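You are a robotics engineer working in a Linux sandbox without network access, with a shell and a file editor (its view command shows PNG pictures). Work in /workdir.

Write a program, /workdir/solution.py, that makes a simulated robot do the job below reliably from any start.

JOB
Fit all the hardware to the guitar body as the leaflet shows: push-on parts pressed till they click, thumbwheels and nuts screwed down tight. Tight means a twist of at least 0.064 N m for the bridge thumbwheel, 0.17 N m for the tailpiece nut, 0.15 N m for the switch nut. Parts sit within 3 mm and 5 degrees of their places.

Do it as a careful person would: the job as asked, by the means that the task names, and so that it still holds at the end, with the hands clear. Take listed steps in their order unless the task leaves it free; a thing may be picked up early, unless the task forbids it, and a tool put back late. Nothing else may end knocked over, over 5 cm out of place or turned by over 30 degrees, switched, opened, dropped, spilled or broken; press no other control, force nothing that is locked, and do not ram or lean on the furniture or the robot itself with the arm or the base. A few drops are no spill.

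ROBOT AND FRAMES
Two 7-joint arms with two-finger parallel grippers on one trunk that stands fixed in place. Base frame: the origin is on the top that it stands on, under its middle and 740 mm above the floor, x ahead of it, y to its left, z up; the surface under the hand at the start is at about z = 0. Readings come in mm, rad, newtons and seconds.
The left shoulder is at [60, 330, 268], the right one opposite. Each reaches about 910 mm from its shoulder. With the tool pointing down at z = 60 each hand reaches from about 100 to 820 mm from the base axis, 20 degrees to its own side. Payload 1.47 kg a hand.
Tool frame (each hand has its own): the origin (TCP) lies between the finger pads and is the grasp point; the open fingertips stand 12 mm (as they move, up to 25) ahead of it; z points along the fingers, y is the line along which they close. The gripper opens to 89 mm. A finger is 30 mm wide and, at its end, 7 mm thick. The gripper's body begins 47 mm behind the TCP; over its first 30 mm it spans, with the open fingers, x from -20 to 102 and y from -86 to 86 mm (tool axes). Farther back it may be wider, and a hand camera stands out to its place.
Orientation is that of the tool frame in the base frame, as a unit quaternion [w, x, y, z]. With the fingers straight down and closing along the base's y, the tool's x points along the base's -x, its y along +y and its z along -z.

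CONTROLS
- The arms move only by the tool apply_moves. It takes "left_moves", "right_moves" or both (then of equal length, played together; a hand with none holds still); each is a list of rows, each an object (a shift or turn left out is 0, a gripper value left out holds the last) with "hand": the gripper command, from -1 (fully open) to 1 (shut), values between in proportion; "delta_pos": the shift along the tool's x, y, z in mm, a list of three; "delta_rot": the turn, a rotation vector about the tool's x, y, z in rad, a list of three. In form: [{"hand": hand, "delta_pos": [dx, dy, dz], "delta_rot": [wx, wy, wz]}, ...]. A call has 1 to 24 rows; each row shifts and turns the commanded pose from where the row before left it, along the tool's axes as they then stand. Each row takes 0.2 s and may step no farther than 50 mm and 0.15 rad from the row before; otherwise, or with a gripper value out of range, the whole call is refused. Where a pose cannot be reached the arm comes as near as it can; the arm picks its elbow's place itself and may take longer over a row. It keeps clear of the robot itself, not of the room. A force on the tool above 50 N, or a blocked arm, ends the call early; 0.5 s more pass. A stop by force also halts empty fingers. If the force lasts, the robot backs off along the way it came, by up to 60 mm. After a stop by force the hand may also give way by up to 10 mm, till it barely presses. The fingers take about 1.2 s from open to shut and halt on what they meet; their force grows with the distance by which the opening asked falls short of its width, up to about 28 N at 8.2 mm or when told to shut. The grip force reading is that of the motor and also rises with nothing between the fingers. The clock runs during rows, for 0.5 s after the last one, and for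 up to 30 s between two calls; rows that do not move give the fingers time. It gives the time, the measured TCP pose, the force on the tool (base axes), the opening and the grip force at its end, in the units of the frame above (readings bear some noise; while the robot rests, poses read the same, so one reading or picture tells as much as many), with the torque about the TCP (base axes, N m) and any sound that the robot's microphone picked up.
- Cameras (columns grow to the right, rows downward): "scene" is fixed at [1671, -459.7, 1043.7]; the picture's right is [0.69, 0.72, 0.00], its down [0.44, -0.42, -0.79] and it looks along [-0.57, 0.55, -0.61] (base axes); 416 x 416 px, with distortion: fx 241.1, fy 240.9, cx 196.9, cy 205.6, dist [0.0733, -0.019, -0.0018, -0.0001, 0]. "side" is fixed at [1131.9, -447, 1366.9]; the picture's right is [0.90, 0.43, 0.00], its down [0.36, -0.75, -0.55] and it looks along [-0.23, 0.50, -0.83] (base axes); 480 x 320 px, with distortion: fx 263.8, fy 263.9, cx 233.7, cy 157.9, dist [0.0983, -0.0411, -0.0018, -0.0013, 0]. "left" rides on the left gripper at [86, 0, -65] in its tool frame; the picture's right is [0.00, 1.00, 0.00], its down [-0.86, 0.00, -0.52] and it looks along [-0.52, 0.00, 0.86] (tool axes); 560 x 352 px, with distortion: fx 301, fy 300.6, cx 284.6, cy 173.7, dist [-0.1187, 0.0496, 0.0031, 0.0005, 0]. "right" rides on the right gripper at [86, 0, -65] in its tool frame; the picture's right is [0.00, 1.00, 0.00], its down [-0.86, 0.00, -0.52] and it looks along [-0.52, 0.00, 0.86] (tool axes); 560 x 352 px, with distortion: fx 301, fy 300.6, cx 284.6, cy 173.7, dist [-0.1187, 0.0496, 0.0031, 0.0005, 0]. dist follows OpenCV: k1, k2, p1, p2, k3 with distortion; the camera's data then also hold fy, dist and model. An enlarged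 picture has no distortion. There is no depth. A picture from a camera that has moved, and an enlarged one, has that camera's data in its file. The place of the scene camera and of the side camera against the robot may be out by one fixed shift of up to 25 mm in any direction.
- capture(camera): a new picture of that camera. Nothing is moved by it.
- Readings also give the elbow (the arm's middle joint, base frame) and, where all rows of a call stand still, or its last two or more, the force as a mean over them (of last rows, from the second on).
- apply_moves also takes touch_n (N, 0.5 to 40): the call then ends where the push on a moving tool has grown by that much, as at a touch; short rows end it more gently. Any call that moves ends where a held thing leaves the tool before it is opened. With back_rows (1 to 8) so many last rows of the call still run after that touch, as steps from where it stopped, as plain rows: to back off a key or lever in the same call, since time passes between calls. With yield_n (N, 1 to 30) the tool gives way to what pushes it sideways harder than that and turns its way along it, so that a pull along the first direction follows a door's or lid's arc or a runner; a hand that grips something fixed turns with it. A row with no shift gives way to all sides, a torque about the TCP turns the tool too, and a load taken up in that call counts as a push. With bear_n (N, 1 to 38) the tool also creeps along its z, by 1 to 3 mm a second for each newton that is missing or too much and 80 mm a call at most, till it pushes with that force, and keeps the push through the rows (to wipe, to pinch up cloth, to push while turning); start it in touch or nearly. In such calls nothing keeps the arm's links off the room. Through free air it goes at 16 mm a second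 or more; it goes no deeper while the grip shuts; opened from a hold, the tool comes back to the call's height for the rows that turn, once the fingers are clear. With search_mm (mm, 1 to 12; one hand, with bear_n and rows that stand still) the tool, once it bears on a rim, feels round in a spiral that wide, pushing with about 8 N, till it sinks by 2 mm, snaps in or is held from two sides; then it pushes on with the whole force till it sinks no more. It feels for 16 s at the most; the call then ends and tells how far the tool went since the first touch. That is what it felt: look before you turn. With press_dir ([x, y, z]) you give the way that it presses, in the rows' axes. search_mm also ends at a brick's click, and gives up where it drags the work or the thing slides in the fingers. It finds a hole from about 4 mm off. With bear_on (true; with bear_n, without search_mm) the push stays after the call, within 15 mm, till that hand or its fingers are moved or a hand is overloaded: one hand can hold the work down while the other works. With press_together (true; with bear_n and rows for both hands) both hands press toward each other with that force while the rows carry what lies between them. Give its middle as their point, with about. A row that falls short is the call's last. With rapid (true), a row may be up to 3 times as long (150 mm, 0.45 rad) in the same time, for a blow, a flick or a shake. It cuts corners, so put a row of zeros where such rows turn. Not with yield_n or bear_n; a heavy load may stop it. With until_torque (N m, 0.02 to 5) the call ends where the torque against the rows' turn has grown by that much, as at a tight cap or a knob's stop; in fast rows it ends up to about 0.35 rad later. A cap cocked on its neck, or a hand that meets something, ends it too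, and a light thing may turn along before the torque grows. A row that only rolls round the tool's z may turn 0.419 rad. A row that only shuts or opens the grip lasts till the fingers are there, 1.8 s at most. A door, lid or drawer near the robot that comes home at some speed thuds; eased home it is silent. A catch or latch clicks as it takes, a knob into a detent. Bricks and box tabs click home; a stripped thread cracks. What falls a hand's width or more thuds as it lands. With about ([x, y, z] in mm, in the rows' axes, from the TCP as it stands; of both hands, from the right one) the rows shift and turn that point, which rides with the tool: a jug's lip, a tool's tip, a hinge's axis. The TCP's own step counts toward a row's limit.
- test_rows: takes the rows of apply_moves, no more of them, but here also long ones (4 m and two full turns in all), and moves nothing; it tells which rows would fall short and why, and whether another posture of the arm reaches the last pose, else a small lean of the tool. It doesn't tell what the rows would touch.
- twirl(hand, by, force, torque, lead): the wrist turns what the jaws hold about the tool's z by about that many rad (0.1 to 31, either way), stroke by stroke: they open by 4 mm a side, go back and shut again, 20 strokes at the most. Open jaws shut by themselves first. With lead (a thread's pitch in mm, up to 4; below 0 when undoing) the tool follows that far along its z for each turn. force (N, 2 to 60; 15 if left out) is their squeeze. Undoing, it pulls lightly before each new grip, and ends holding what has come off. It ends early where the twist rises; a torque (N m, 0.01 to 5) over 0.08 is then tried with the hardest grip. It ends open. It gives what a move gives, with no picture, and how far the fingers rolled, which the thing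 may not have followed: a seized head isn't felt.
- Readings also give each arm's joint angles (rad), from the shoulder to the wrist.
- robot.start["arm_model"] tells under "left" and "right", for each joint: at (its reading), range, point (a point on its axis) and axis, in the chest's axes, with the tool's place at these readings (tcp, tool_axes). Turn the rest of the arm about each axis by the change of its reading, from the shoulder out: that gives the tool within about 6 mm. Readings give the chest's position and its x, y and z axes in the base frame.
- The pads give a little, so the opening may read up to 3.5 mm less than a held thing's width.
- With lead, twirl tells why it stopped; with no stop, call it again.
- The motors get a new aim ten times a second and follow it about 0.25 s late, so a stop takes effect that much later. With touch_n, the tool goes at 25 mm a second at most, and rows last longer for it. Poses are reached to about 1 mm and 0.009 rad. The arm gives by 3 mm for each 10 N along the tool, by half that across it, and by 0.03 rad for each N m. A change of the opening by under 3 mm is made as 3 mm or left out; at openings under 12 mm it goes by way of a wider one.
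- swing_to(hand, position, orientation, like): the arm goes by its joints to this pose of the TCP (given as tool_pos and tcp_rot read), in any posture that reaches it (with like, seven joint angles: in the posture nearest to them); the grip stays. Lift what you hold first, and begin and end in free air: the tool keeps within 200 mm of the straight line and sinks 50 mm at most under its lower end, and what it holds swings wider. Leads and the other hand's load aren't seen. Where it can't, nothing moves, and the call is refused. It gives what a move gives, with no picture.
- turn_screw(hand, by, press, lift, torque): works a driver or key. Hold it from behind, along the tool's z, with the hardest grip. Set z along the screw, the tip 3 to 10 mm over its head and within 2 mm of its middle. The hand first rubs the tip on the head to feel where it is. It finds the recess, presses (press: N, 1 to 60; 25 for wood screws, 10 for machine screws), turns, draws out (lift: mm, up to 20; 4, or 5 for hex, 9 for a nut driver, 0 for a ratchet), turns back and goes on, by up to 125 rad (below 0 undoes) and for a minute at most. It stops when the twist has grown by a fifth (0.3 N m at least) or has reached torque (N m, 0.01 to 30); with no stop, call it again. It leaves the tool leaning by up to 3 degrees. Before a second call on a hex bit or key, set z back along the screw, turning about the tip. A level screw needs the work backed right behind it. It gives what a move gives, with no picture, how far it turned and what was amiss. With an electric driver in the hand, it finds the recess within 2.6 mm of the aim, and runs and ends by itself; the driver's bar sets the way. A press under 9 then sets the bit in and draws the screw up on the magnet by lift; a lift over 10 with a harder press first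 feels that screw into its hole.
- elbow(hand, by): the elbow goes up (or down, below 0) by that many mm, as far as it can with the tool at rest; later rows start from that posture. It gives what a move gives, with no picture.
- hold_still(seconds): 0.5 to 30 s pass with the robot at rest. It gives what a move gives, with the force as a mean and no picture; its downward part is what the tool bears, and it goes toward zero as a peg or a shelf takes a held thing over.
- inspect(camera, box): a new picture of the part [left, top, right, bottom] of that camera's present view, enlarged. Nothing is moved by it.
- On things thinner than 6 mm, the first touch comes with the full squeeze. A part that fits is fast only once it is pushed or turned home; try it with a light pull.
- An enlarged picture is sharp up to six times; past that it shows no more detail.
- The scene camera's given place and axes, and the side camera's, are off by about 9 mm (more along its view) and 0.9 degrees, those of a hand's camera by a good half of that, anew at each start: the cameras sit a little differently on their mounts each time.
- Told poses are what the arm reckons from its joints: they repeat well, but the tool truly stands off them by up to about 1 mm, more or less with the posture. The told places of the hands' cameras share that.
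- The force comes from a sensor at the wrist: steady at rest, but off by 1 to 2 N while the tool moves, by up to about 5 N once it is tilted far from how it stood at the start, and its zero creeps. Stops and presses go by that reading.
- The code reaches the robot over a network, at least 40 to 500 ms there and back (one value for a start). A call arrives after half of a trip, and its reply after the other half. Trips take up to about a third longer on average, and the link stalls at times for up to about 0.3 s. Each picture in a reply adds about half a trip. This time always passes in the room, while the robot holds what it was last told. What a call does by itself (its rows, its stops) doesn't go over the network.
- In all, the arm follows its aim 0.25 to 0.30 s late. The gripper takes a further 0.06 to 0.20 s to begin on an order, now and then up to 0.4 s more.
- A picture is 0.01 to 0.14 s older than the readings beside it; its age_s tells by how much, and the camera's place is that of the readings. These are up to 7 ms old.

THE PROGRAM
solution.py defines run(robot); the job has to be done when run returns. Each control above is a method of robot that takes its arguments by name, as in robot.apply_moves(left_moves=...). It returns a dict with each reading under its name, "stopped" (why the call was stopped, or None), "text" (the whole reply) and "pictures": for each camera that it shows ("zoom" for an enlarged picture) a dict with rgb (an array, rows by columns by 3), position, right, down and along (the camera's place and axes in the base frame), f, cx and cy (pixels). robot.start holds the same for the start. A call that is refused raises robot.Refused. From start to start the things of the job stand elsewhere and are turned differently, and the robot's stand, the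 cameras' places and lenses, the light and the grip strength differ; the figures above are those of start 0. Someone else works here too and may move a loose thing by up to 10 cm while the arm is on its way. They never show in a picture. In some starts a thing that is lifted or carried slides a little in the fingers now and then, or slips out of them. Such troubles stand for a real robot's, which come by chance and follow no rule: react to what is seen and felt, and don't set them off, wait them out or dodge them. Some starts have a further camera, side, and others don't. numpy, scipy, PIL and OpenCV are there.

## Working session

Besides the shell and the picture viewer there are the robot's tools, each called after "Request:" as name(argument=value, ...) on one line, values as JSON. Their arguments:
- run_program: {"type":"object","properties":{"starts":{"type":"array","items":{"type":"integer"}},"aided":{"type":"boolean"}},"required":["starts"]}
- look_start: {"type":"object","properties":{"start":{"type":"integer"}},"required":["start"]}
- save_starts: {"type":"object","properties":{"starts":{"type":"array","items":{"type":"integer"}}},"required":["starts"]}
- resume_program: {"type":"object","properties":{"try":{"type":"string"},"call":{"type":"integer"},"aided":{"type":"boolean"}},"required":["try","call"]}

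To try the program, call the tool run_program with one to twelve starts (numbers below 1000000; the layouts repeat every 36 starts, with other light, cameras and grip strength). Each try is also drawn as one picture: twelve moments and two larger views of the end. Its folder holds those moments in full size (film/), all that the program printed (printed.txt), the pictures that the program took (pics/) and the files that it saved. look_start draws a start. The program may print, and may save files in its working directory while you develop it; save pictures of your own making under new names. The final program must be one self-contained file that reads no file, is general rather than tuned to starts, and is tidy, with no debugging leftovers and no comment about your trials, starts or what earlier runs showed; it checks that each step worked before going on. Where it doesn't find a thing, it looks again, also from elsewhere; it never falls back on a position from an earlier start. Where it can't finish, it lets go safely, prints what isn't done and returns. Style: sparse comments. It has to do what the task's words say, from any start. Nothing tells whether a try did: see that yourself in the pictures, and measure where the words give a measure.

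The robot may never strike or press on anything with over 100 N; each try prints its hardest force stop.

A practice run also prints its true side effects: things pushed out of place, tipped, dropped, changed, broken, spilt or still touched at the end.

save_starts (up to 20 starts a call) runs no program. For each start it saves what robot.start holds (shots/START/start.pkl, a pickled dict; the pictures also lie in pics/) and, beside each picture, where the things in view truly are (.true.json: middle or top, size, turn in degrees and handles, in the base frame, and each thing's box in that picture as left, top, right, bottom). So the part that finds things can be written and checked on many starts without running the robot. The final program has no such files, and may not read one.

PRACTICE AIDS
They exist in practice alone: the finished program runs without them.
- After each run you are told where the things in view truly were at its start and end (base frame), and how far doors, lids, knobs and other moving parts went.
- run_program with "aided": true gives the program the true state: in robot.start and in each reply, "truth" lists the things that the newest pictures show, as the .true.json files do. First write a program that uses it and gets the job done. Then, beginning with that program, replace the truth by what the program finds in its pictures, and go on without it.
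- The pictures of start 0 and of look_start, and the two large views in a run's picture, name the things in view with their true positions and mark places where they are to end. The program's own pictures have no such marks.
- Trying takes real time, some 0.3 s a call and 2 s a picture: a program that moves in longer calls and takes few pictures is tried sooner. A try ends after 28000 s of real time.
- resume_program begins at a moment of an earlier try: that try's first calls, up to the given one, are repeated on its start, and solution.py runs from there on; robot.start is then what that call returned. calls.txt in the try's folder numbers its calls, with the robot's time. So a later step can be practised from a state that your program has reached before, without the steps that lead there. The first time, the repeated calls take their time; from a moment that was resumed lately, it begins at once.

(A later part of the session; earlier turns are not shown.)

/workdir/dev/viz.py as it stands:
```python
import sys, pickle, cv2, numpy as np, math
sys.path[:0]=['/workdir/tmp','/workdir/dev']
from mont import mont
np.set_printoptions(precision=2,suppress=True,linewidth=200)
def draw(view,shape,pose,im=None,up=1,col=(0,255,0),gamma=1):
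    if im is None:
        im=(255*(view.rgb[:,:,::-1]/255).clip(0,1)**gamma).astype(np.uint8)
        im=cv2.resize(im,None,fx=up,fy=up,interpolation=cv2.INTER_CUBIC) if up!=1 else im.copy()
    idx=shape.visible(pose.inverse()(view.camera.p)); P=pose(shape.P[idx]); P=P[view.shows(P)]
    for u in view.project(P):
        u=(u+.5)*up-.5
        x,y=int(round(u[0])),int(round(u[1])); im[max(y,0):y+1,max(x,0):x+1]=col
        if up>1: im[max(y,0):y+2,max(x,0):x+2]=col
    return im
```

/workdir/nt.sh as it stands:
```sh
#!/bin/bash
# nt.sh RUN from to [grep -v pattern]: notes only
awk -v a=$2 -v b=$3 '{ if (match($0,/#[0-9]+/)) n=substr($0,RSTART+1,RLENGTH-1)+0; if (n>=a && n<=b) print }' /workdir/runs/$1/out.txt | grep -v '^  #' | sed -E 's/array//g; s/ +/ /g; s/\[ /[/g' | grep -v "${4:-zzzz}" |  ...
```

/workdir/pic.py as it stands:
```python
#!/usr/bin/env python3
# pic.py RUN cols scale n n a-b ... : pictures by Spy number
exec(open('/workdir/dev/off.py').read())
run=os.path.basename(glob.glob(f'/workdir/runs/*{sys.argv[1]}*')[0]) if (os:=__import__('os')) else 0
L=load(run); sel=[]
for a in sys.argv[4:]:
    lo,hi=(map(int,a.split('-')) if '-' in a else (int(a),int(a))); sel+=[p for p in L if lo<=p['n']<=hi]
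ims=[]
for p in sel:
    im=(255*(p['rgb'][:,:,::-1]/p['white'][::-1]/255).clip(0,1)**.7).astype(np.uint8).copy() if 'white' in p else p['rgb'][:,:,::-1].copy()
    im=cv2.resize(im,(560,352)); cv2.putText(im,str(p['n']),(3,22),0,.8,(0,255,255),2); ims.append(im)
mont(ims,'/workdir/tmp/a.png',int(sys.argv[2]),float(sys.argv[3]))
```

View /workdir/runs/044_start306/film.png

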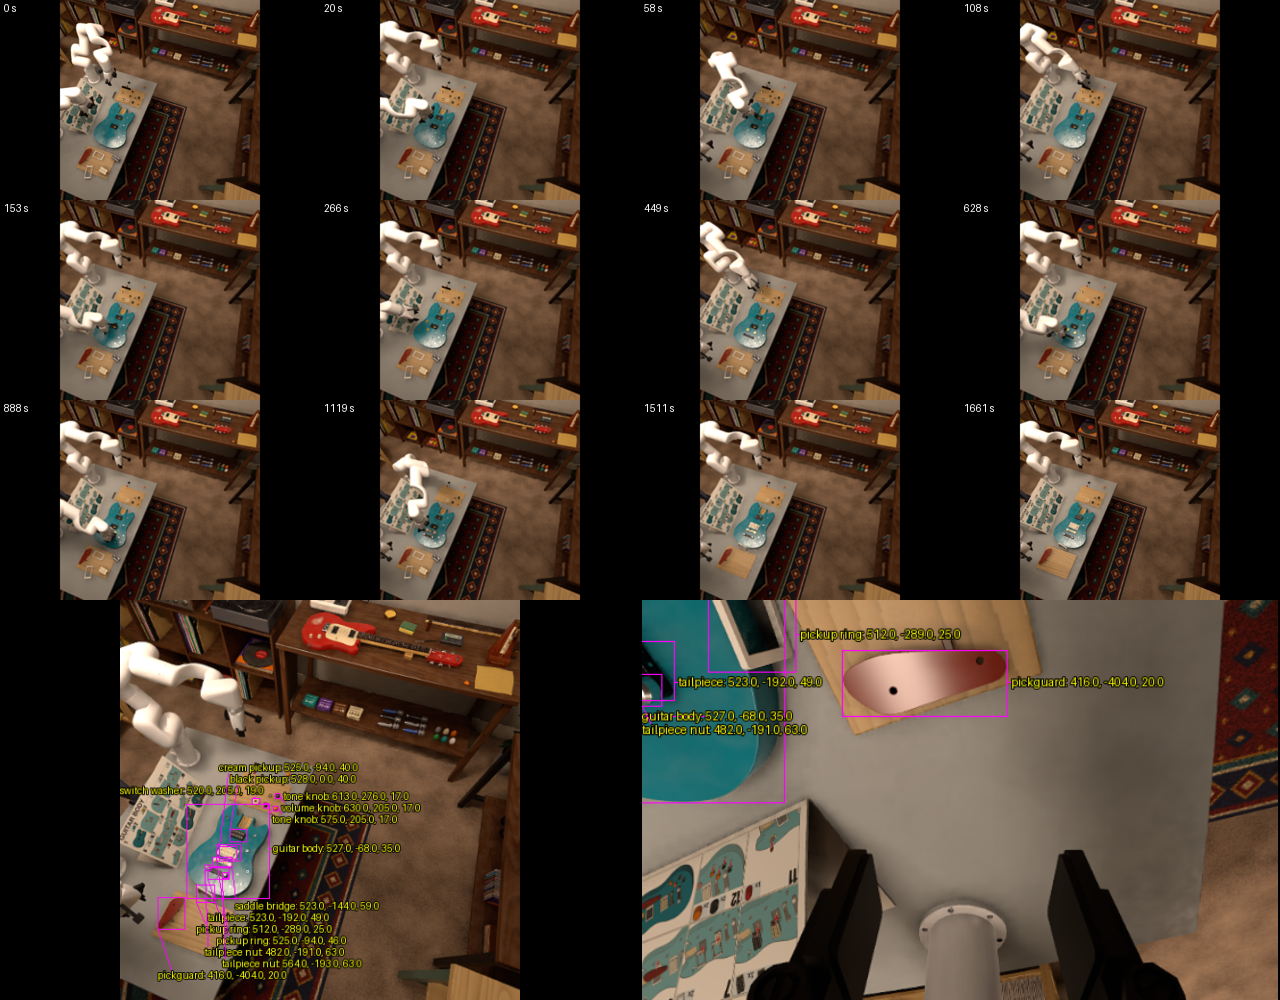

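```bash
cd /workdir; ./pic.py 044_start306 2 1 555 610 614 619; ./nt.sh 044_start306 608 694 | grep -A3 "lead.*-\(2[6-9]\|3[01]\)[0-9]" | head -40; grep "passed its limit" runs/044_start312/out.txt | cut -c1-120; cat dev/off.py
```

```text
#617 lead pickup ring [538.75 -297.5 8. ] 0.43
#619 above [(np.float64(0.23), ([537., -294., 5.])), (np.float64(0.21), ([535., -294., 10.])), (np.float64(0.13), ([543., -301., 31.]))]
#619 lead pickup ring [495. -177.5 42. ] 0.42
#621 above [(np.float64(0.14), ([494., -164., 33.])), (np.float64(0.11), ([496., -168., 46.])), (np.float64(0.07), ([497., -174., 61.]))]
  #483 t=1245 apply_moves r  p=[527.5, 2.9, 74.7] F=[-0.7, 0.1, 0.4] Mz=-0.01 w=42.8 g=0.1 e=494/0.3 STOP:row 4 the forc
import sys, glob, pickle, time; sys.path[:0]=['/workdir/dev','/workdir/tmp']
for f in sorted(glob.glob('/workdir/src/*.py')): exec(compile(open(f).read(),f,'exec'))
from viz import *
def load(run):
    L=pickle.load(open(glob.glob(f'/workdir/runs/{run}*/log.pkl')[0] if '_' not in run else f'/workdir/runs/{run}/log.pkl','rb'))
    L=[p for p in L if p['tcp_rot']]
    for p in L:
        p['rgb']=cv2.imdecode(p['rgb'],1)
        w,x,y,z=p['tcp_rot']; p['tool']=Pose(p['tool_pos'],Rotation.from_quat([x,y,z,w]).as_matrix())
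    return L
def view(p,mount=None):
    return View(p,mount or Pose(*p['mount']),[(p['tool'], finger(side, p['grip_width']), 1.5) for side in (1,-1)],p.get('white',1.))
SURVEY=['016_start14']+[f'017_start{s}' for s in (4,9,13,22,27,65,108)]
def cal2(run,h):
    c=pickle.load(open('/workdir/tmp/cal2.pkl','rb'))[run,h]; return Pose(*c[:2]),Pose(*c[2:])
KINDS={'saddle bridge':BRIDGE,'tailpiece':TAILPIECE,'switch washer':WASHER,'black pickup':BLACK_PICKUP,'cream pickup':CREAM_PICKUP,'pickup ring':RING,'bridge thumbwheel':WHEEL,'tailpiece nut':NUT,'volume knob':ORANGE_KNOB,'tone knob':BLACK_KNOB,'switch nut':COLLAR,'switch tip':TIP,'pickguard':GUARD}
def things(L):
    T=[]
    for p in L:
        t=p['truth'] or []
        for o in (t['things'] if isinstance(t,dict) else t):
            if not any(o['name']==q['name'] and distance(o['centre'],q['centre'])<5 for q in T): T.append(o)
    return T
PAIRS=['018_start63']+[f'019_start{s}' for s in (59,36,52,48,43,44)]
def small(p,c,lim=4.):
    v=view(p); s=lim/v.scale(np.array(c,float))
    if s>=1: return v
    q=dict(p); H,W=p['rgb'].shape[:2]; w,h=round(W*s),round(H*s); sx,sy=w/W,h/H
    q['rgb']=cv2.resize(p['rgb'],(w,h),interpolation=cv2.INTER_AREA); q['f']=p['f']*sx; q['fy']=p.get('fy',p['f'])*sy; q['cx']=(p['cx']+.5)*sx-.5; q['cy']=(p['cy']+.5)*sy-.5
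    return view(q)
def note(*a): pass
```

```bash
cd /workdir; cat src/40_finding.py
```

```text
# ---------------------------------------------------------------- finding things

PEG = 18
BENCH_LEVELS = (0, 8, PEG)  # the table, the boards and their pegs
GUITAR_LEVELS = (26, TOP, 50)  # the cavities' floors, the top and the parts on it


def rough_guitar(views):
    """Where the guitar's outline best encloses what is blue-green in the views."""
    cell, votes, best = 4., [], (-1.,)
    x, y = np.meshgrid(np.arange(200, 860, cell), np.arange(-500, 500, cell))
    grid = np.dstack([x, y, np.full_like(x, TOP)])
    for view in views:
        seen = view.shows(grid.reshape(-1, 3)).reshape(x.shape)
        r, g, b = np.moveaxis(view.colours(grid) + 10, -1, 0)
        teal = np.log((g + b) / r)
        low, high = np.percentile(teal[seen], [30, 97])
        votes.append(seen * np.clip(4 * (teal - low) / (high - low) - 1.5, -1, 1))
    votes = np.mean(votes, 0).astype(np.float32)
    for yaw in np.arange(0, 2 * math.pi, 0.05):
        outline = flat(0, 0, 0, yaw)(raised(BODY, 0))[:, :2] / cell + 60
        mask = cv2.fillPoly(np.zeros((121, 121), np.float32), [outline.round().astype(np.int32)], 1)
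        score = cv2.filter2D(votes, -1, 2 * mask - cv2.dilate(mask, np.ones((13, 13))), borderType=cv2.BORDER_CONSTANT)
        best = max(best, (score.max(), x.flat[score.argmax()], y.flat[score.argmax()], 0., yaw))
    return flat(*best[1:])


def calibrate(hand, centre):
    """Finds how the camera truly sits on the hand, from the guitar seen all round and from the fingers.

    Returns the guitar's pose, or None if the pictures don't show it."""
    def mount(x):
        pose = Pose().nudged(x)
        return Pose(pose.p, pose.R * [1, 1, 1 - x[6] / 100])

    views, ends, outward = [], [], hand.azimuth(centre) + math.pi
    hand.white = np.ones(3)
    for spin, pitch, away in ((-2.4, 0, 300), (-1.2, 0, 270), (0, 0.45, 340), (2.4, 0.15, 280), (1.2, 0.3, 240)):
        hand.travel(hand.facing(centre, down(outward + spin, pitch), away))
        views.append(hand.look())
    guess = rough_guitar(views)
    sights = [(v, GUITAR, lambda x, v=v, i=i: (guess.nudged(x[:6] + x[13 + 6 * i:19 + 6 * i]), v.told @ mount(x[6:])))
              for i, v in enumerate(views)]
    spread = [15, 15, 0, 0, 0, 5] + [8, 8, 8, 1.5, 1.5, 1.5]
    x, support = fit(sights, np.zeros(43), spread + [0] * 31, (24, 16, 10, 6, 3))
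    if support.mean() < 0.6:
        return None
    hand.mount = mount(x[6:])
    hand.travel(hand.eased(Pose(guess([0, -35, 220]), down(outward, 0.3))))
    for width in (20, 45, 89):
        hand.open_to(width)
        shape = finger_ends(hand.width)
        view = hand.zoom(hand.pose(shape.P))
        ends.append((view, shape, lambda x, v=view, tool=hand.pose: (tool, v.told @ mount(x[6:]))))
        view.covers = []
    x, _ = fit(sights + ends, x, spread + [1] + [0.5, 0.5, 0.5, 0.1, 0.1, 0.1] * 5, (16, 10, 5, 3, 3))
    hand.mount, guitar = mount(x[6:]), guess.nudged(x[:6])
    beside = guitar(raised(BODY[np.abs(BODY[:, 0]) < 130] * [1, 1.25], 0))
    grey = np.concatenate([v.colours(beside[v.shows(beside)]) for v in views if v.shows(beside).any()]) + 1
    hand.white = np.median(grey / grey.mean(1, keepdims=True), 0)
    return guitar


class Chart:
    """A picture laid out on one level, with its edges sorted into eight directions."""

    CELL = 1.25

    def __init__(self, view, centre, half, z):
        self.view, self.z = view, z
        n = math.ceil(half / self.CELL)
        steps = np.arange(-n, n + 1) * self.CELL
        self.corner = np.array(centre[:2]) + steps[0]
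        self.grid = np.stack([*np.meshgrid(steps + centre[0], steps + centre[1]), np.full((len(steps),) * 2, z)], -1)
        self.seen = view.shows(self.grid.reshape(-1, 3)).reshape(self.grid.shape[:2])
        smooth = cv2.GaussianBlur(view.rgb, (0, 0), max(0.3, 0.4 * view.scale(np.r_[centre[:2], z])))
        rgb = view.pixels(view.project(self.grid), smooth)
        light = np.sqrt(rgb.mean(2) / 100 + 0.25)
        gx, gy = cv2.Sobel(rgb, -1, 1, 0) / 4, cv2.Sobel(rgb, -1, 0, 1) / 4
        xx, yy, xy = (gx * gx).sum(2), (gy * gy).sum(2), (gx * gy).sum(2)
        self.edges = (xx + yy) / (xx + yy + (20 * light) ** 2) * self.seen
        across = np.arctan2(2 * xy, xx - yy) / 2
        self.layers = np.array([cv2.GaussianBlur(self.edges * (np.cos(across - k * math.pi / 8) ** 8 - 0.27) / 0.73,
                                                 (0, 0), 0.8) for k in range(8)], np.float32)

    def cast(self, points):
        """The cells in which these points appear."""
        eye = self.view.camera.p
        level = eye + (points - eye) * (self.z - eye[2]) / (points[..., 2:] - eye[2])
        return (level[..., :2] - self.corner) / self.CELL

    def match(self, shape, pose, reach):
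        """How well the shape's edges match, lengthwise and crosswise, for each shift of up to `reach` cells."""
        index = shape.visible(pose.inverse()(self.view.camera.p))
        weight = np.cumsum(shape.weight[index])
        index = index[np.searchsorted(weight, (np.arange(64) + 0.5) / 64 * weight[-1])]
        at = self.cast(pose(shape.P[index]))
        dx, dy = (self.cast(pose(shape.P[index] + 0.1 * shape.T[index])) - at).T
        layer = np.round(np.arctan2(dx, -dy) / math.pi * 8).astype(int) % 8
        windows = np.lib.stride_tricks.sliding_window_view(self.layers, (2 * reach + 1,) * 2, (1, 2))
        j, i = (at.round().astype(int) - reach).clip(0, windows.shape[1] - 1).T
        tangents = unit(np.c_[dx, dy])
        shares = (np.linalg.eigh(tangents.T @ tangents)[1].T @ tangents.T) ** 2
        shares /= shares.sum(1, keepdims=True)
        return np.sqrt(np.tensordot(shares.astype(np.float32), windows[layer, i, j], 1).clip(0).prod(0))


def matches(kind, view, centre, radius, rolls):
    """The poses round `centre`, on its level, in which the part's edges show best."""
    chart = Chart(view, centre, radius + kind.radius + kind.height + 5, centre[2] + kind.height / 2)
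    reach, found = math.ceil(radius / Chart.CELL), []
    for roll in rolls:
        rest = kind.resting(math.radians(roll))
        period, least, count = (2 * math.pi, 0.13, 8) if tilted(rest) else (kind.period, 0.2, 3)
        yaws = np.linspace(0, period, max(1, math.ceil(period * max(kind.radius, 20) / 4.5)), endpoint=False)
        scores = np.array([chart.match(kind.shape, flat(*centre, yaw) @ rest, reach) for yaw in yaws])
        rivals = ndimage.maximum_filter1d(scores, 9, axis=0, mode='wrap') if tilted(rest) else scores.max(0)[None]
        peaks = (scores == ndimage.maximum_filter(rivals, (1, 11, 11))) & (scores > least)
        for k, i, j in np.argwhere(peaks)[np.argsort(-scores[peaks])[:count]]:
            found.append(flat(*(centre + np.array([j - reach, i - reach, 0]) * Chart.CELL), yaws[k]) @ rest)
    return found


def candidates(kind, view, centre, radius, rolls, guesses=()):
    """Likely poses of the part round `centre` or at the guesses, each with its merit by shape and colour."""
    found, guesses = [], [align(kind.shape, [view], guess, [3, 3, 0, 0, 0, 0], (24, 12))[0] for guess in guesses]
    for pose in matches(kind, view, centre, radius, rolls) + guesses:
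        spread = [3, 3, 5, 8 * tilted(pose), 0, 5 * (tilted(pose) or kind.period > 0)]
        pose, support = align(kind.shape, [view], pose, spread, (6, 4, 3), turn(heading(pose.R[:, 0]) * Z))
        support *= math.sqrt(view.share(kind.shape, pose))
        found.append((support * (0.3 + 0.7 * kind.likeness([view], pose)), pose))
    return sorted(found, key=lambda f: -f[0])


class Patch:
    """A square of one level in a picture, and what seems to lie there; `first` is the first picture from there."""

    def __init__(self, view, first, centre):
        self.view, self.first, self.centre, self.found = view, first, centre, {}

    def candidates(self, kind, rolls=(0,)):
        if (kind, rolls) not in self.found:
            self.found[kind, rolls] = candidates(kind, self.view, self.centre, 58, rolls)
        return self.found[kind, rolls]

    def arrivals(self, kind):
        """Where edges of about the part's extent have come since the first picture, and how many, from 0 to 1."""
        if self.view is self.first:
            return []
        now, then = (Chart(view, self.centre, 60 + 2 * kind.radius, self.centre[2] + kind.height / 2)
                     for view in (self.view, self.first))
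        old = cv2.dilate(np.where(now.seen & then.seen, then.edges, 1), np.ones((5, 5)))
        cells = kind.radius / Chart.CELL
        new = cv2.GaussianBlur((now.edges - old - 0.15).clip(0), (0, 0), 0.8 * cells) * cells
        peaks = (new == ndimage.maximum_filter(new, 9)) & (new > 0.15) & (np.abs(now.grid - self.centre).max(2) < 60)
        return [(min(1., amount), flat(*at - kind.middle)) for amount, at in zip(new[peaks], now.grid[peaks])]


def sightings(kind, patches, rolls):
    """Merit, pose and eye of each sighting: less merit for a piece of a larger part, more for a thing that is new."""
    large = [(merit, patch.view, pose.inverse(), other.planes) for other in LARGE if other.radius > 1.3 * kind.radius
             for patch in patches for merit, pose in patch.candidates(other) if merit > 0.65]
    square = tuple(roll for roll in rolls if roll % 90 == 0)
    for patch in patches:
        eye, arrivals = patch.view.camera.p, patch.arrivals(kind)
        for merit, pose in patch.candidates(kind, square) + [(0.3, pose) for _, pose in arrivals]:
            middle = pose(kind.middle)
            new = max((amount for amount, at in arrivals if distance(at.p[:2], middle[:2]) < kind.radius), default=0)
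            piece = any(hidden(back([2 * middle - eye]), back(eye), planes)[0]
                        for better, view, back, planes in large if better > merit + 0.03 and view is patch.view)
            yield merit * (1 + 0.5 * new) - 0.3 * piece - 0.1 * (not upright(pose)), pose, eye


def slid(kind, pose, eye, level):
    """The pose, moved along the line of sight till the part rests on that level."""
    ray = pose(kind.middle) - eye
    return pose.shifted(ray * (level - kind.bottom(pose)) / ray[2])


def upright(pose):
    return pose.R[2, 2] > 0.8


def lying(pose):
    return abs(pose.R[2, 2]) < 0.8


def tilted(pose):
    return abs(pose.R[2, 2]) < 0.99


def settle(kind, views, guess, levels):
    """The best fit in two views, for a guess from the first, whatever the part lies or leans on."""
    core = kind.base / 2 * Z
    eye, middle, axes = views[0].camera.p, guess(core), turn(heading(guess.R[:, 0]) * Z)
    starts, spread = [(level, np.zeros(3)) for level in levels], [3, 3, 2, 0, 0, 0]
    if kind.period:
        broad = kind.width > 30
        leans = [0.06 * i * Y for i in range(1, 6)] + [0.18 * X] * broad
        starts += [(levels[0], way * lean) for way in (1, -1) for lean in leans]
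        spread[3:] = 6 * (broad or tilted(guess)), 6, 6
    elif guess.R[2, 2] < 0.99:
        spread[3:] = 12, 12, 15
    if lying(guess):
        starts += [(level, math.pi * Z) for level in levels]
    fits = []
    for level, spin in starts:
        R = turn(axes @ spin) @ guess.R
        z = level - ((kind.points - core) @ R[2]).min()
        at = eye + (middle - eye) * (z - eye[2]) / (middle - eye)[2]
        pose, _ = align(kind.shape, views, Pose(at - R @ core, R), spread, axes=axes)
        # The arm errs a little differently at each view.
        (other, support), (pose, more) = (align(kind.shape, [view], pose, [2, 2, 0, 0, 0, 0]) for view in views)
        fits.append((pose, (support + more) / 2 - 0.015 * distance(other.p, pose.p)))
    pose, support = max(fits, key=lambda f: f[1] - 0.03 * (np.linalg.norm(lean_of(kind, f[0])) > 0.06))
    level, lean = min(levels, key=lambda z: abs(z - kind.bottom(pose))), lean_of(kind, pose)
    doubt = 0.06 if kind.period else 0.3 if lying(pose) else 0.15
    if np.linalg.norm(lean) < doubt and abs(level - kind.bottom(pose)) < 3.5:
        R = turn(-lean) @ pose.R
        pose = Pose(pose(kind.middle) - R @ kind.middle, R)
        pose = pose.shifted((level - kind.bottom(pose)) * Z)
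        pose, _ = align(kind.shape, views[1:], pose, [3, 3, 0, 0, 0, spread[5]])
    return pose, support


def lean_of(kind, pose):
    """The turn by which a part is off resting squarely on its foot, its side or its head."""
    up = pose.R[2]
    return np.cross(Z, pose.R @ unit(up * (Z if abs(up[2]) > 0.7 else Y if kind.period else X + Y)))


def alike(a, b):
    """Whether two poses that were seen from above differ in little but their height."""
    return apart(Pose(a.p * [1, 1, 0], a.R), Pose(b.p * [1, 1, 0], b.R)) < 15


def lookalikes(kind):
    return [other for group in LOOKALIKES if kind in group for other in group if other is not kind]


def identify(kind, views, guesses, levels):
    """The part's pose if both views bear it out, better than any of its lookalikes; else None."""
    def merit(kind, guess):
        pose, support = settle(kind, views, guess, levels)
        support *= math.sqrt(max(view.share(kind.shape, pose) for view in views))
        return support * (0.55 + 0.45 * kind.likeness(views, pose)), pose

    own, pose = max((merit(kind, guess) for guess in guesses), key=lambda f: f[0] + 0.05 * (f[1].R[2, 2] > 0.99))
    others = [merit(k, flat(*pose(kind.middle) - k.middle, heading(pose.R[:, 0])))[0] for k in lookalikes(kind)]
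    note('identify', kind.name, round(own, 2), np.round(others, 2), pose(kind.middle), 'tilt', round(math.acos(np.clip(pose.R[2, 2], -1, 1)), 2))
    faint = kind is NUT and upright(pose)  # its sides mirror what it stands on
    return pose if own > max([0.52 if faint else 0.62] + others) else None


def washer_near(view, kind, point):
    """The poses of the washer if it is by a part at this point: it lies high on its peg and may overhang it."""
    found = candidates(WASHER, view, np.r_[point[:2], PEG], kind.radius + 22, (0,))
    return [Pose([*washer.p[:2], PEG]) for merit, washer in found[:1] if merit > 0.7 and kind is not WASHER]
```

```bash
cd /workdir; cat src/30_models.py
```

```text
# ---------------------------------------------------------------- the guitar and its hardware (mm)

TOP = 42.
BODY = curve([176, 35.3, 164.4, 37.1, 157.9, 43.3, 159.4, 51.3, 166.4, 59.2, 184.4, 66, 200.5, 75, 208.7, 83.4,
              207, 93.3, 196.6, 105.7, 180.1, 116.2, 159.1, 124.5, 136.4, 127.2, 110, 125.1, 83.6, 119.2, 60.5, 111.5,
              37.4, 109.1, 17.6, 111.2, -2.2, 117.5, -22.1, 127.9, -45, 139.3, -71.5, 147.6, -101.2, 151.7,
              -129.1, 147.2, -151.8, 137.1, -171.6, 120.3, -188.2, 95.9, -200.3, 68.1, -206.8, 36.8, -209.3, 3.7,
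              -210.1, -32.7, -205.9, -64.1, -197.6, -90.7, -183.3, -116.2, -161.9, -136.7, -138.3, -150.2,
              -114.4, -153.8, -88, -150.1, -65.2, -142.4, -45.8, -131.4, -25.7, -120.2, -2.2, -113.2, 20.9, -111.6,
              44, -113.6, 66.9, -118.7, 93.4, -122.8, 119.9, -122.4, 142.8, -119.3, 156.9, -113, 165, -104.7,
              166.7, -95.4, 160.1, -88.1, 147.9, -76.5, 137.9, -66.7, 133.6, -58.4, 136.4, -49.1, 143, -40.8,
              151.2, -36.7, 162.8, -35.5, 176, -35.7], 420, closed=False)
PLATE = curve([-43.9, 20.7, -49.9, 20, -54.7, 16.4, -59, 12.7, -59.7, 7.4, -57.4, 1.2, -52.6, -3.7, -47.6, -6.3,
               -29.5, -12.9, -9, -19.5, 10.4, -25.1, 26.2, -29.5, 39.8, -31.9, 51.6, -32.3, 64, -31.3, 72.9, -28.8,
               76.9, -25.3, 79, -19.7, 78.8, -14.1, 76.1, -6.3, 70.4, 2.8, 62.8, 11.9, 57, 16.7, 50.1, 19.5,
               42.1, 20.7], 80, closed=False)
CAVITIES, POTS = (-26, 68), ((-158, -82), (-132, -121), (-100, -87), (-72, -122))
SWITCH = (128, 90)
GUITAR = Shape(
    [lathe((2.35, 43), (2.35, 61.7), (1.45, 63.1), at=(-76, v)) for v in (37, -37)]
    + [lathe((2.9, 43), (2.9, 63.5), (1.8, 65.2), at=(-124, v)) for v in (41, -41)]
    + [lathe((3, 44), (3, 54.3), (2, 55.8), at=pot) for pot in POTS]
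    + [lathe((2.5, 50), (2.5, 55.6), (1.6, 57), at=(u, -78)) for u in (12, 92)]
    + [lathe((5.5, 44), (5.5, 52), at=SWITCH), lathe((3.6, 52), (3.6, 58), at=SWITCH),
       lathe((2, 58), (2, 68.8), (1.27, 70), at=SWITCH)],
    [raised(oblong(w, h, at=(u, 0)), z) for u in CAVITIES for w, h, z in ((40.5, 72, 41.55), (6.8, 20.8, 26.4))]
    + [raised(circle(1.85, (u, v), 8), 26.4) for u in (120, 162) for v in (18, -18)],
    [raised(BODY, 40.73)], step=2.)


def bulk():
    """Points all over the guitar's top, its sides and its posts."""
    grid = np.mgrid[-210:210:4., -155:155:4.].reshape(2, -1).T
    top = [(u, v) for u, v in grid if cv2.pointPolygonTest(BODY.astype(np.float32), (u, v), False) > 0
           and all(abs(u - cavity) > 20 or abs(v) > 36 for cavity in CAVITIES) and (u < 105 or abs(v) > 28)]
    return np.r_[raised(top, TOP - 3), prism(BODY, 10, 25), GUITAR.P[GUITAR.P[:, 2] > TOP]]


SOLID = bulk()


def bores(r, height, *places):
    """The two mouths of holes that go right through."""
    return [raised(circle(r, (x, 0))[::way], z) for x in places for z, way in ((height, 1), (0, -1))]


def row(length, y, z):
    return np.array([[x, y, z] for x in np.linspace(-length / 2, length / 2, 9)])


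class Kind:
    """A sort of part. Its frame has the origin under its middle, z up and x along its length.

    The fingers close across `width` with their tips at the height `hold`; `skin` is where its colour shows.
    It is looked for rolled about its x by up to `roll` degrees."""

    def __init__(self, name, colour, solids, loops, skin, width, hold, period=0., roll=90):
        self.name, self.colour, self.skin, self.width, self.hold, self.period = name, colour, skin, width, hold, period
        self.rolls = range(0, roll + 1, 30)
        self.shape = Shape(solids, loops, step=2. if period else 1.)
        self.points = np.concatenate(solids)
        self.planes = faces(self.points)
        self.base, self.height = solids[0][:, 2].max(), self.points[:, 2].max()
        self.radius = np.linalg.norm(self.points[:, :2], axis=1).max()
        self.middle = self.height / 2 * Z

    def resting(self, roll):
        """Its pose on a level top when rolled about its x."""
        R = turn(roll * X)
        return Pose([0, -(R @ self.middle)[1], -(self.points @ R[2]).min()], R)

    def bottom(self, pose):
        return pose(self.points)[:, 2].min()

    def likeness(self, views, pose):
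        """How well the colour at that place suits it, from 0 to 1."""
        def seen_in(view):
            r, g, b = view.colours(pose(skin)).T + 4
            tint = np.array([np.median(r + g + b) / 3 / view.grey, np.percentile(g / r, 25), np.median((g - b) / r)])
            return math.exp(-(((tint - tint.clip(*np.transpose(colour))) / [0.15, 0.07, 0.08]) ** 2).sum())

        skin, colour, least = self.skin, self.colour, 0.
        if colour is CHROME and pose.R[2, 2] < 0:  # its flat underside mirrors whatever is above
            least = 1.
        elif colour in (BLACK, ORANGE) and pose.R[2, 2] < -0.8:  # from above, its flat underside may glare
            return max(0.5 * (len(views) == 1), *map(seen_in, views))
        elif colour is BRASS and tilted(pose):
            colour = DULL_BRASS
        elif self in PICKUPS and not upright(pose):
            skin, colour, least = skin * [1, 1, 0], BASE_PLATE, 0.85 if lying(pose) else 0.6
        # Glare spoils single views of metal and of black, and makes them look like cream or orange.
        return max(least, (np.mean if colour in (CREAM, ORANGE) else max)([seen_in(view) for view in views]))


def rim(r, z):
    return raised(circle(r + 0.01), z + 0.01)


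def knob(name, colour):
    body = lathe((10.95, 0), (11, 15.1), (10.85, 15.5), (10.5, 15.8), (7.4, 17.5), (3.9, 18.6), (0.3, 19))
    return Kind(name, colour, [body], [rim(3.3, 0)[::-1]], np.r_[rim(7.5, 13), rim(4, 15)], 22.7, 3.6, roll=180)


def pickup(name, colour):
    bobbins = [prism(oblong(70, 18.7, 9.35, (0, y)), 21, 27.3) for y in (9.5, -9.5)]
    poles = [raised(circle(2.55, (x, y), 8), 27.4) for x in range(-25, 26, 10) for y in (9.45, -9.45)]
    return Kind(name, colour, [prism(oblong(68, 36), 0, 21), prism(oblong(69, 36.4), 0, 3)] + bobbins, poles,
                np.concatenate([row(50, y, 27) for y in (-15.5, -3.5, 3.5, 15.5)]), 38.1, 18, math.pi, 180)


# Colours, as bounds on the lightness against the surroundings, on green / red and on (green - blue) / red.
BLACK, DARK = [(0, .45), (.65, 9), (-9, .25)], [(0, 1.), (.65, 9), (-9, .13)]
CREAM, CHROME = [(1.2, 9), (.8, 9), (-9, .25)], [(.6, 9), (.75, 9), (-9, .15)]
BRASS, ORANGE = [(.5, 9), (.68, 1.4), (-9, 9)], [(.3, 9), (.42, .62), (.3, 9)]
DULL_BRASS, BASE_PLATE = [(.1, 9)] + BRASS[1:], [(0, 9), (.45, 1.1), (.33, 9)]
RED, MAROON, ANY = [(0, 9), (0, .4), (-9, .2)], [(0, 9), (0, .75), (-9, .12)], [(-9, 9)] * 3

WHEEL = Kind('thumbwheel', BRASS, [lathe((11.1, 0), (10.75, 7.5))], bores(2.8, 7.5, 0), rim(7, 7.4), 22.5, 2)
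NUT = Kind('tailpiece nut', CHROME, [lathe((11.05, 0), (11.2, 9.9), (9, 13.1), (4.6, 15.2), (0.3, 16))],
           [rim(9, 13.1), rim(3.3, 0)[::-1]], np.r_[rim(7, 13), rim(4, 14)], 22.7, 2.5, roll=180)
COLLAR = Kind('switch nut', DARK, [lathe((12.15, 0), (12.2, 7.9))], bores(6.05, 7.9, 0), rim(9, 7.8), 24.3, 2.3)
WASHER = Kind('switch washer', CREAM, [lathe((17.4, 0), (17.4, 2))], bores(6.1, 2, 0), rim(13, 2), 34.8, -3, roll=60)
TIP = Kind('switch tip', RED, [lathe((5.3, 0), (6.2, 2.7), (6.2, 15.2), (4.45, 19.1), (0.3, 19.4))],
           [rim(2.4, 0)[::-1]], np.r_[rim(2.5, 7), rim(2.5, 13)], 12.2, 8, roll=180)
HOLDER = Kind('holder', DARK, [lathe((9.9, 0), (9.9, 4.3))], bores(6.5, 4.3, 0), rim(8.2, 4), 20, 1)
POST = Kind('post', DARK, [lathe((9.1, 0), (9.1, 10)), lathe((5, 10), (5, 15))], [rim(5, 10)], rim(7, 10), 18, 1)
TAILPIECE = Kind('tailpiece', DARK, [prism(oblong(103.1, 18.4, 8.8), 0, 13.3)], bores(4.1, 13.3, -41, 41),
                 row(64, 0, 12), 18.7, 3.6, math.pi)
SADDLES = [prism(oblong(8.5, 6.5, at=(x, 0)), 10.2, 14.6) for x in np.linspace(-26, 26, 6)]
BRIDGE = Kind('bridge', ANY, [prism(oblong(89.3, 13.6, 5.3), 0, 10.2)] + SADDLES,
              bores(3.1, 10.2, -37, 37) + [raised(oblong(61, 9.3), 10.21)], row(60, 0, 6), 13.9, 3, math.pi)
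RING = Kind('pickup ring', CREAM, [prism(oblong(91.7, 49.9, 3.3), 0, 7.75)],
            [raised(oblong(71.4, 39.5), 7.75), raised(oblong(71.4, 39.5)[::-1], 0)],
            raised(oblong(82, 44.7, 4), 7.5), 49.9, 2, math.pi, 30)
GUARD = Kind('pickguard', MAROON, [prism(PLATE, 0, 3.7)], bores(3.15, 3.7, -40, 40),
             np.r_[row(90, 10, 3), row(60, -6, 3) + 20 * X], 53, -5, 2 * math.pi, 30)
BLACK_KNOB, ORANGE_KNOB = knob('black knob', BLACK), knob('orange knob', ORANGE)
BLACK_PICKUP, CREAM_PICKUP = PICKUPS = pickup('black pickup', DARK), pickup('cream pickup', CREAM)
LOOKALIKES = ((WHEEL, NUT, COLLAR, BLACK_KNOB, ORANGE_KNOB, HOLDER, POST), (TAILPIECE, BRIDGE), PICKUPS)
LARGE = (TAILPIECE, BRIDGE, RING, GUARD, *PICKUPS)


class Seat:
    """A part's place on the guitar, and the heights of its underside where it meets its post,
    where it comes to rest on it and where it is home."""

    def __init__(self, kind, at, meets, rests, home, torque=0., clicks=False):
        self.kind, self.torque, self.clicks = kind, torque, clicks
        self.meets, self.rests, self.home = meets, rests, home
        self.pose = flat(*at, home, math.pi / 2 if kind.period == math.pi else 0)


LEAFLET = ([Seat(WHEEL, (-76, v), 63.1, 45.7, 42.6, torque=0.09) for v in (37, -37)]
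           + [Seat(TAILPIECE, (-124, 0), 65.2, 42.4, 42.4)]
           + [Seat(NUT, (-124, v), 65.2, 60.3, 55.5, torque=0.22) for v in (41, -41)]
           + [Seat(BRIDGE, (-76, 0), 63.1, 51.2, 51.2)]
           + [Seat(kind, (u, 0), TOP, 27.5, 26.3, clicks=True)
              for kind, u in zip((CREAM_PICKUP, BLACK_PICKUP), CAVITIES)]
           + [Seat(RING, (u, 0), 53.6, 43.3, 41.9, clicks=True) for u in CAVITIES]
           + [Seat(GUARD, (52, -78), 57, 52, 50, clicks=True), Seat(WASHER, SWITCH, 70, 53, 42.2),
              Seat(COLLAR, SWITCH, 70, 50.4, 44.3, torque=0.2), Seat(TIP, SWITCH, 70, 67, 60.3, clicks=True)]
           + [Seat(kind, pot, 55.8, 47, 44.6, clicks=True)
              for kind, pot in zip([BLACK_KNOB] * 2 + [ORANGE_KNOB] * 2, POTS)])
```

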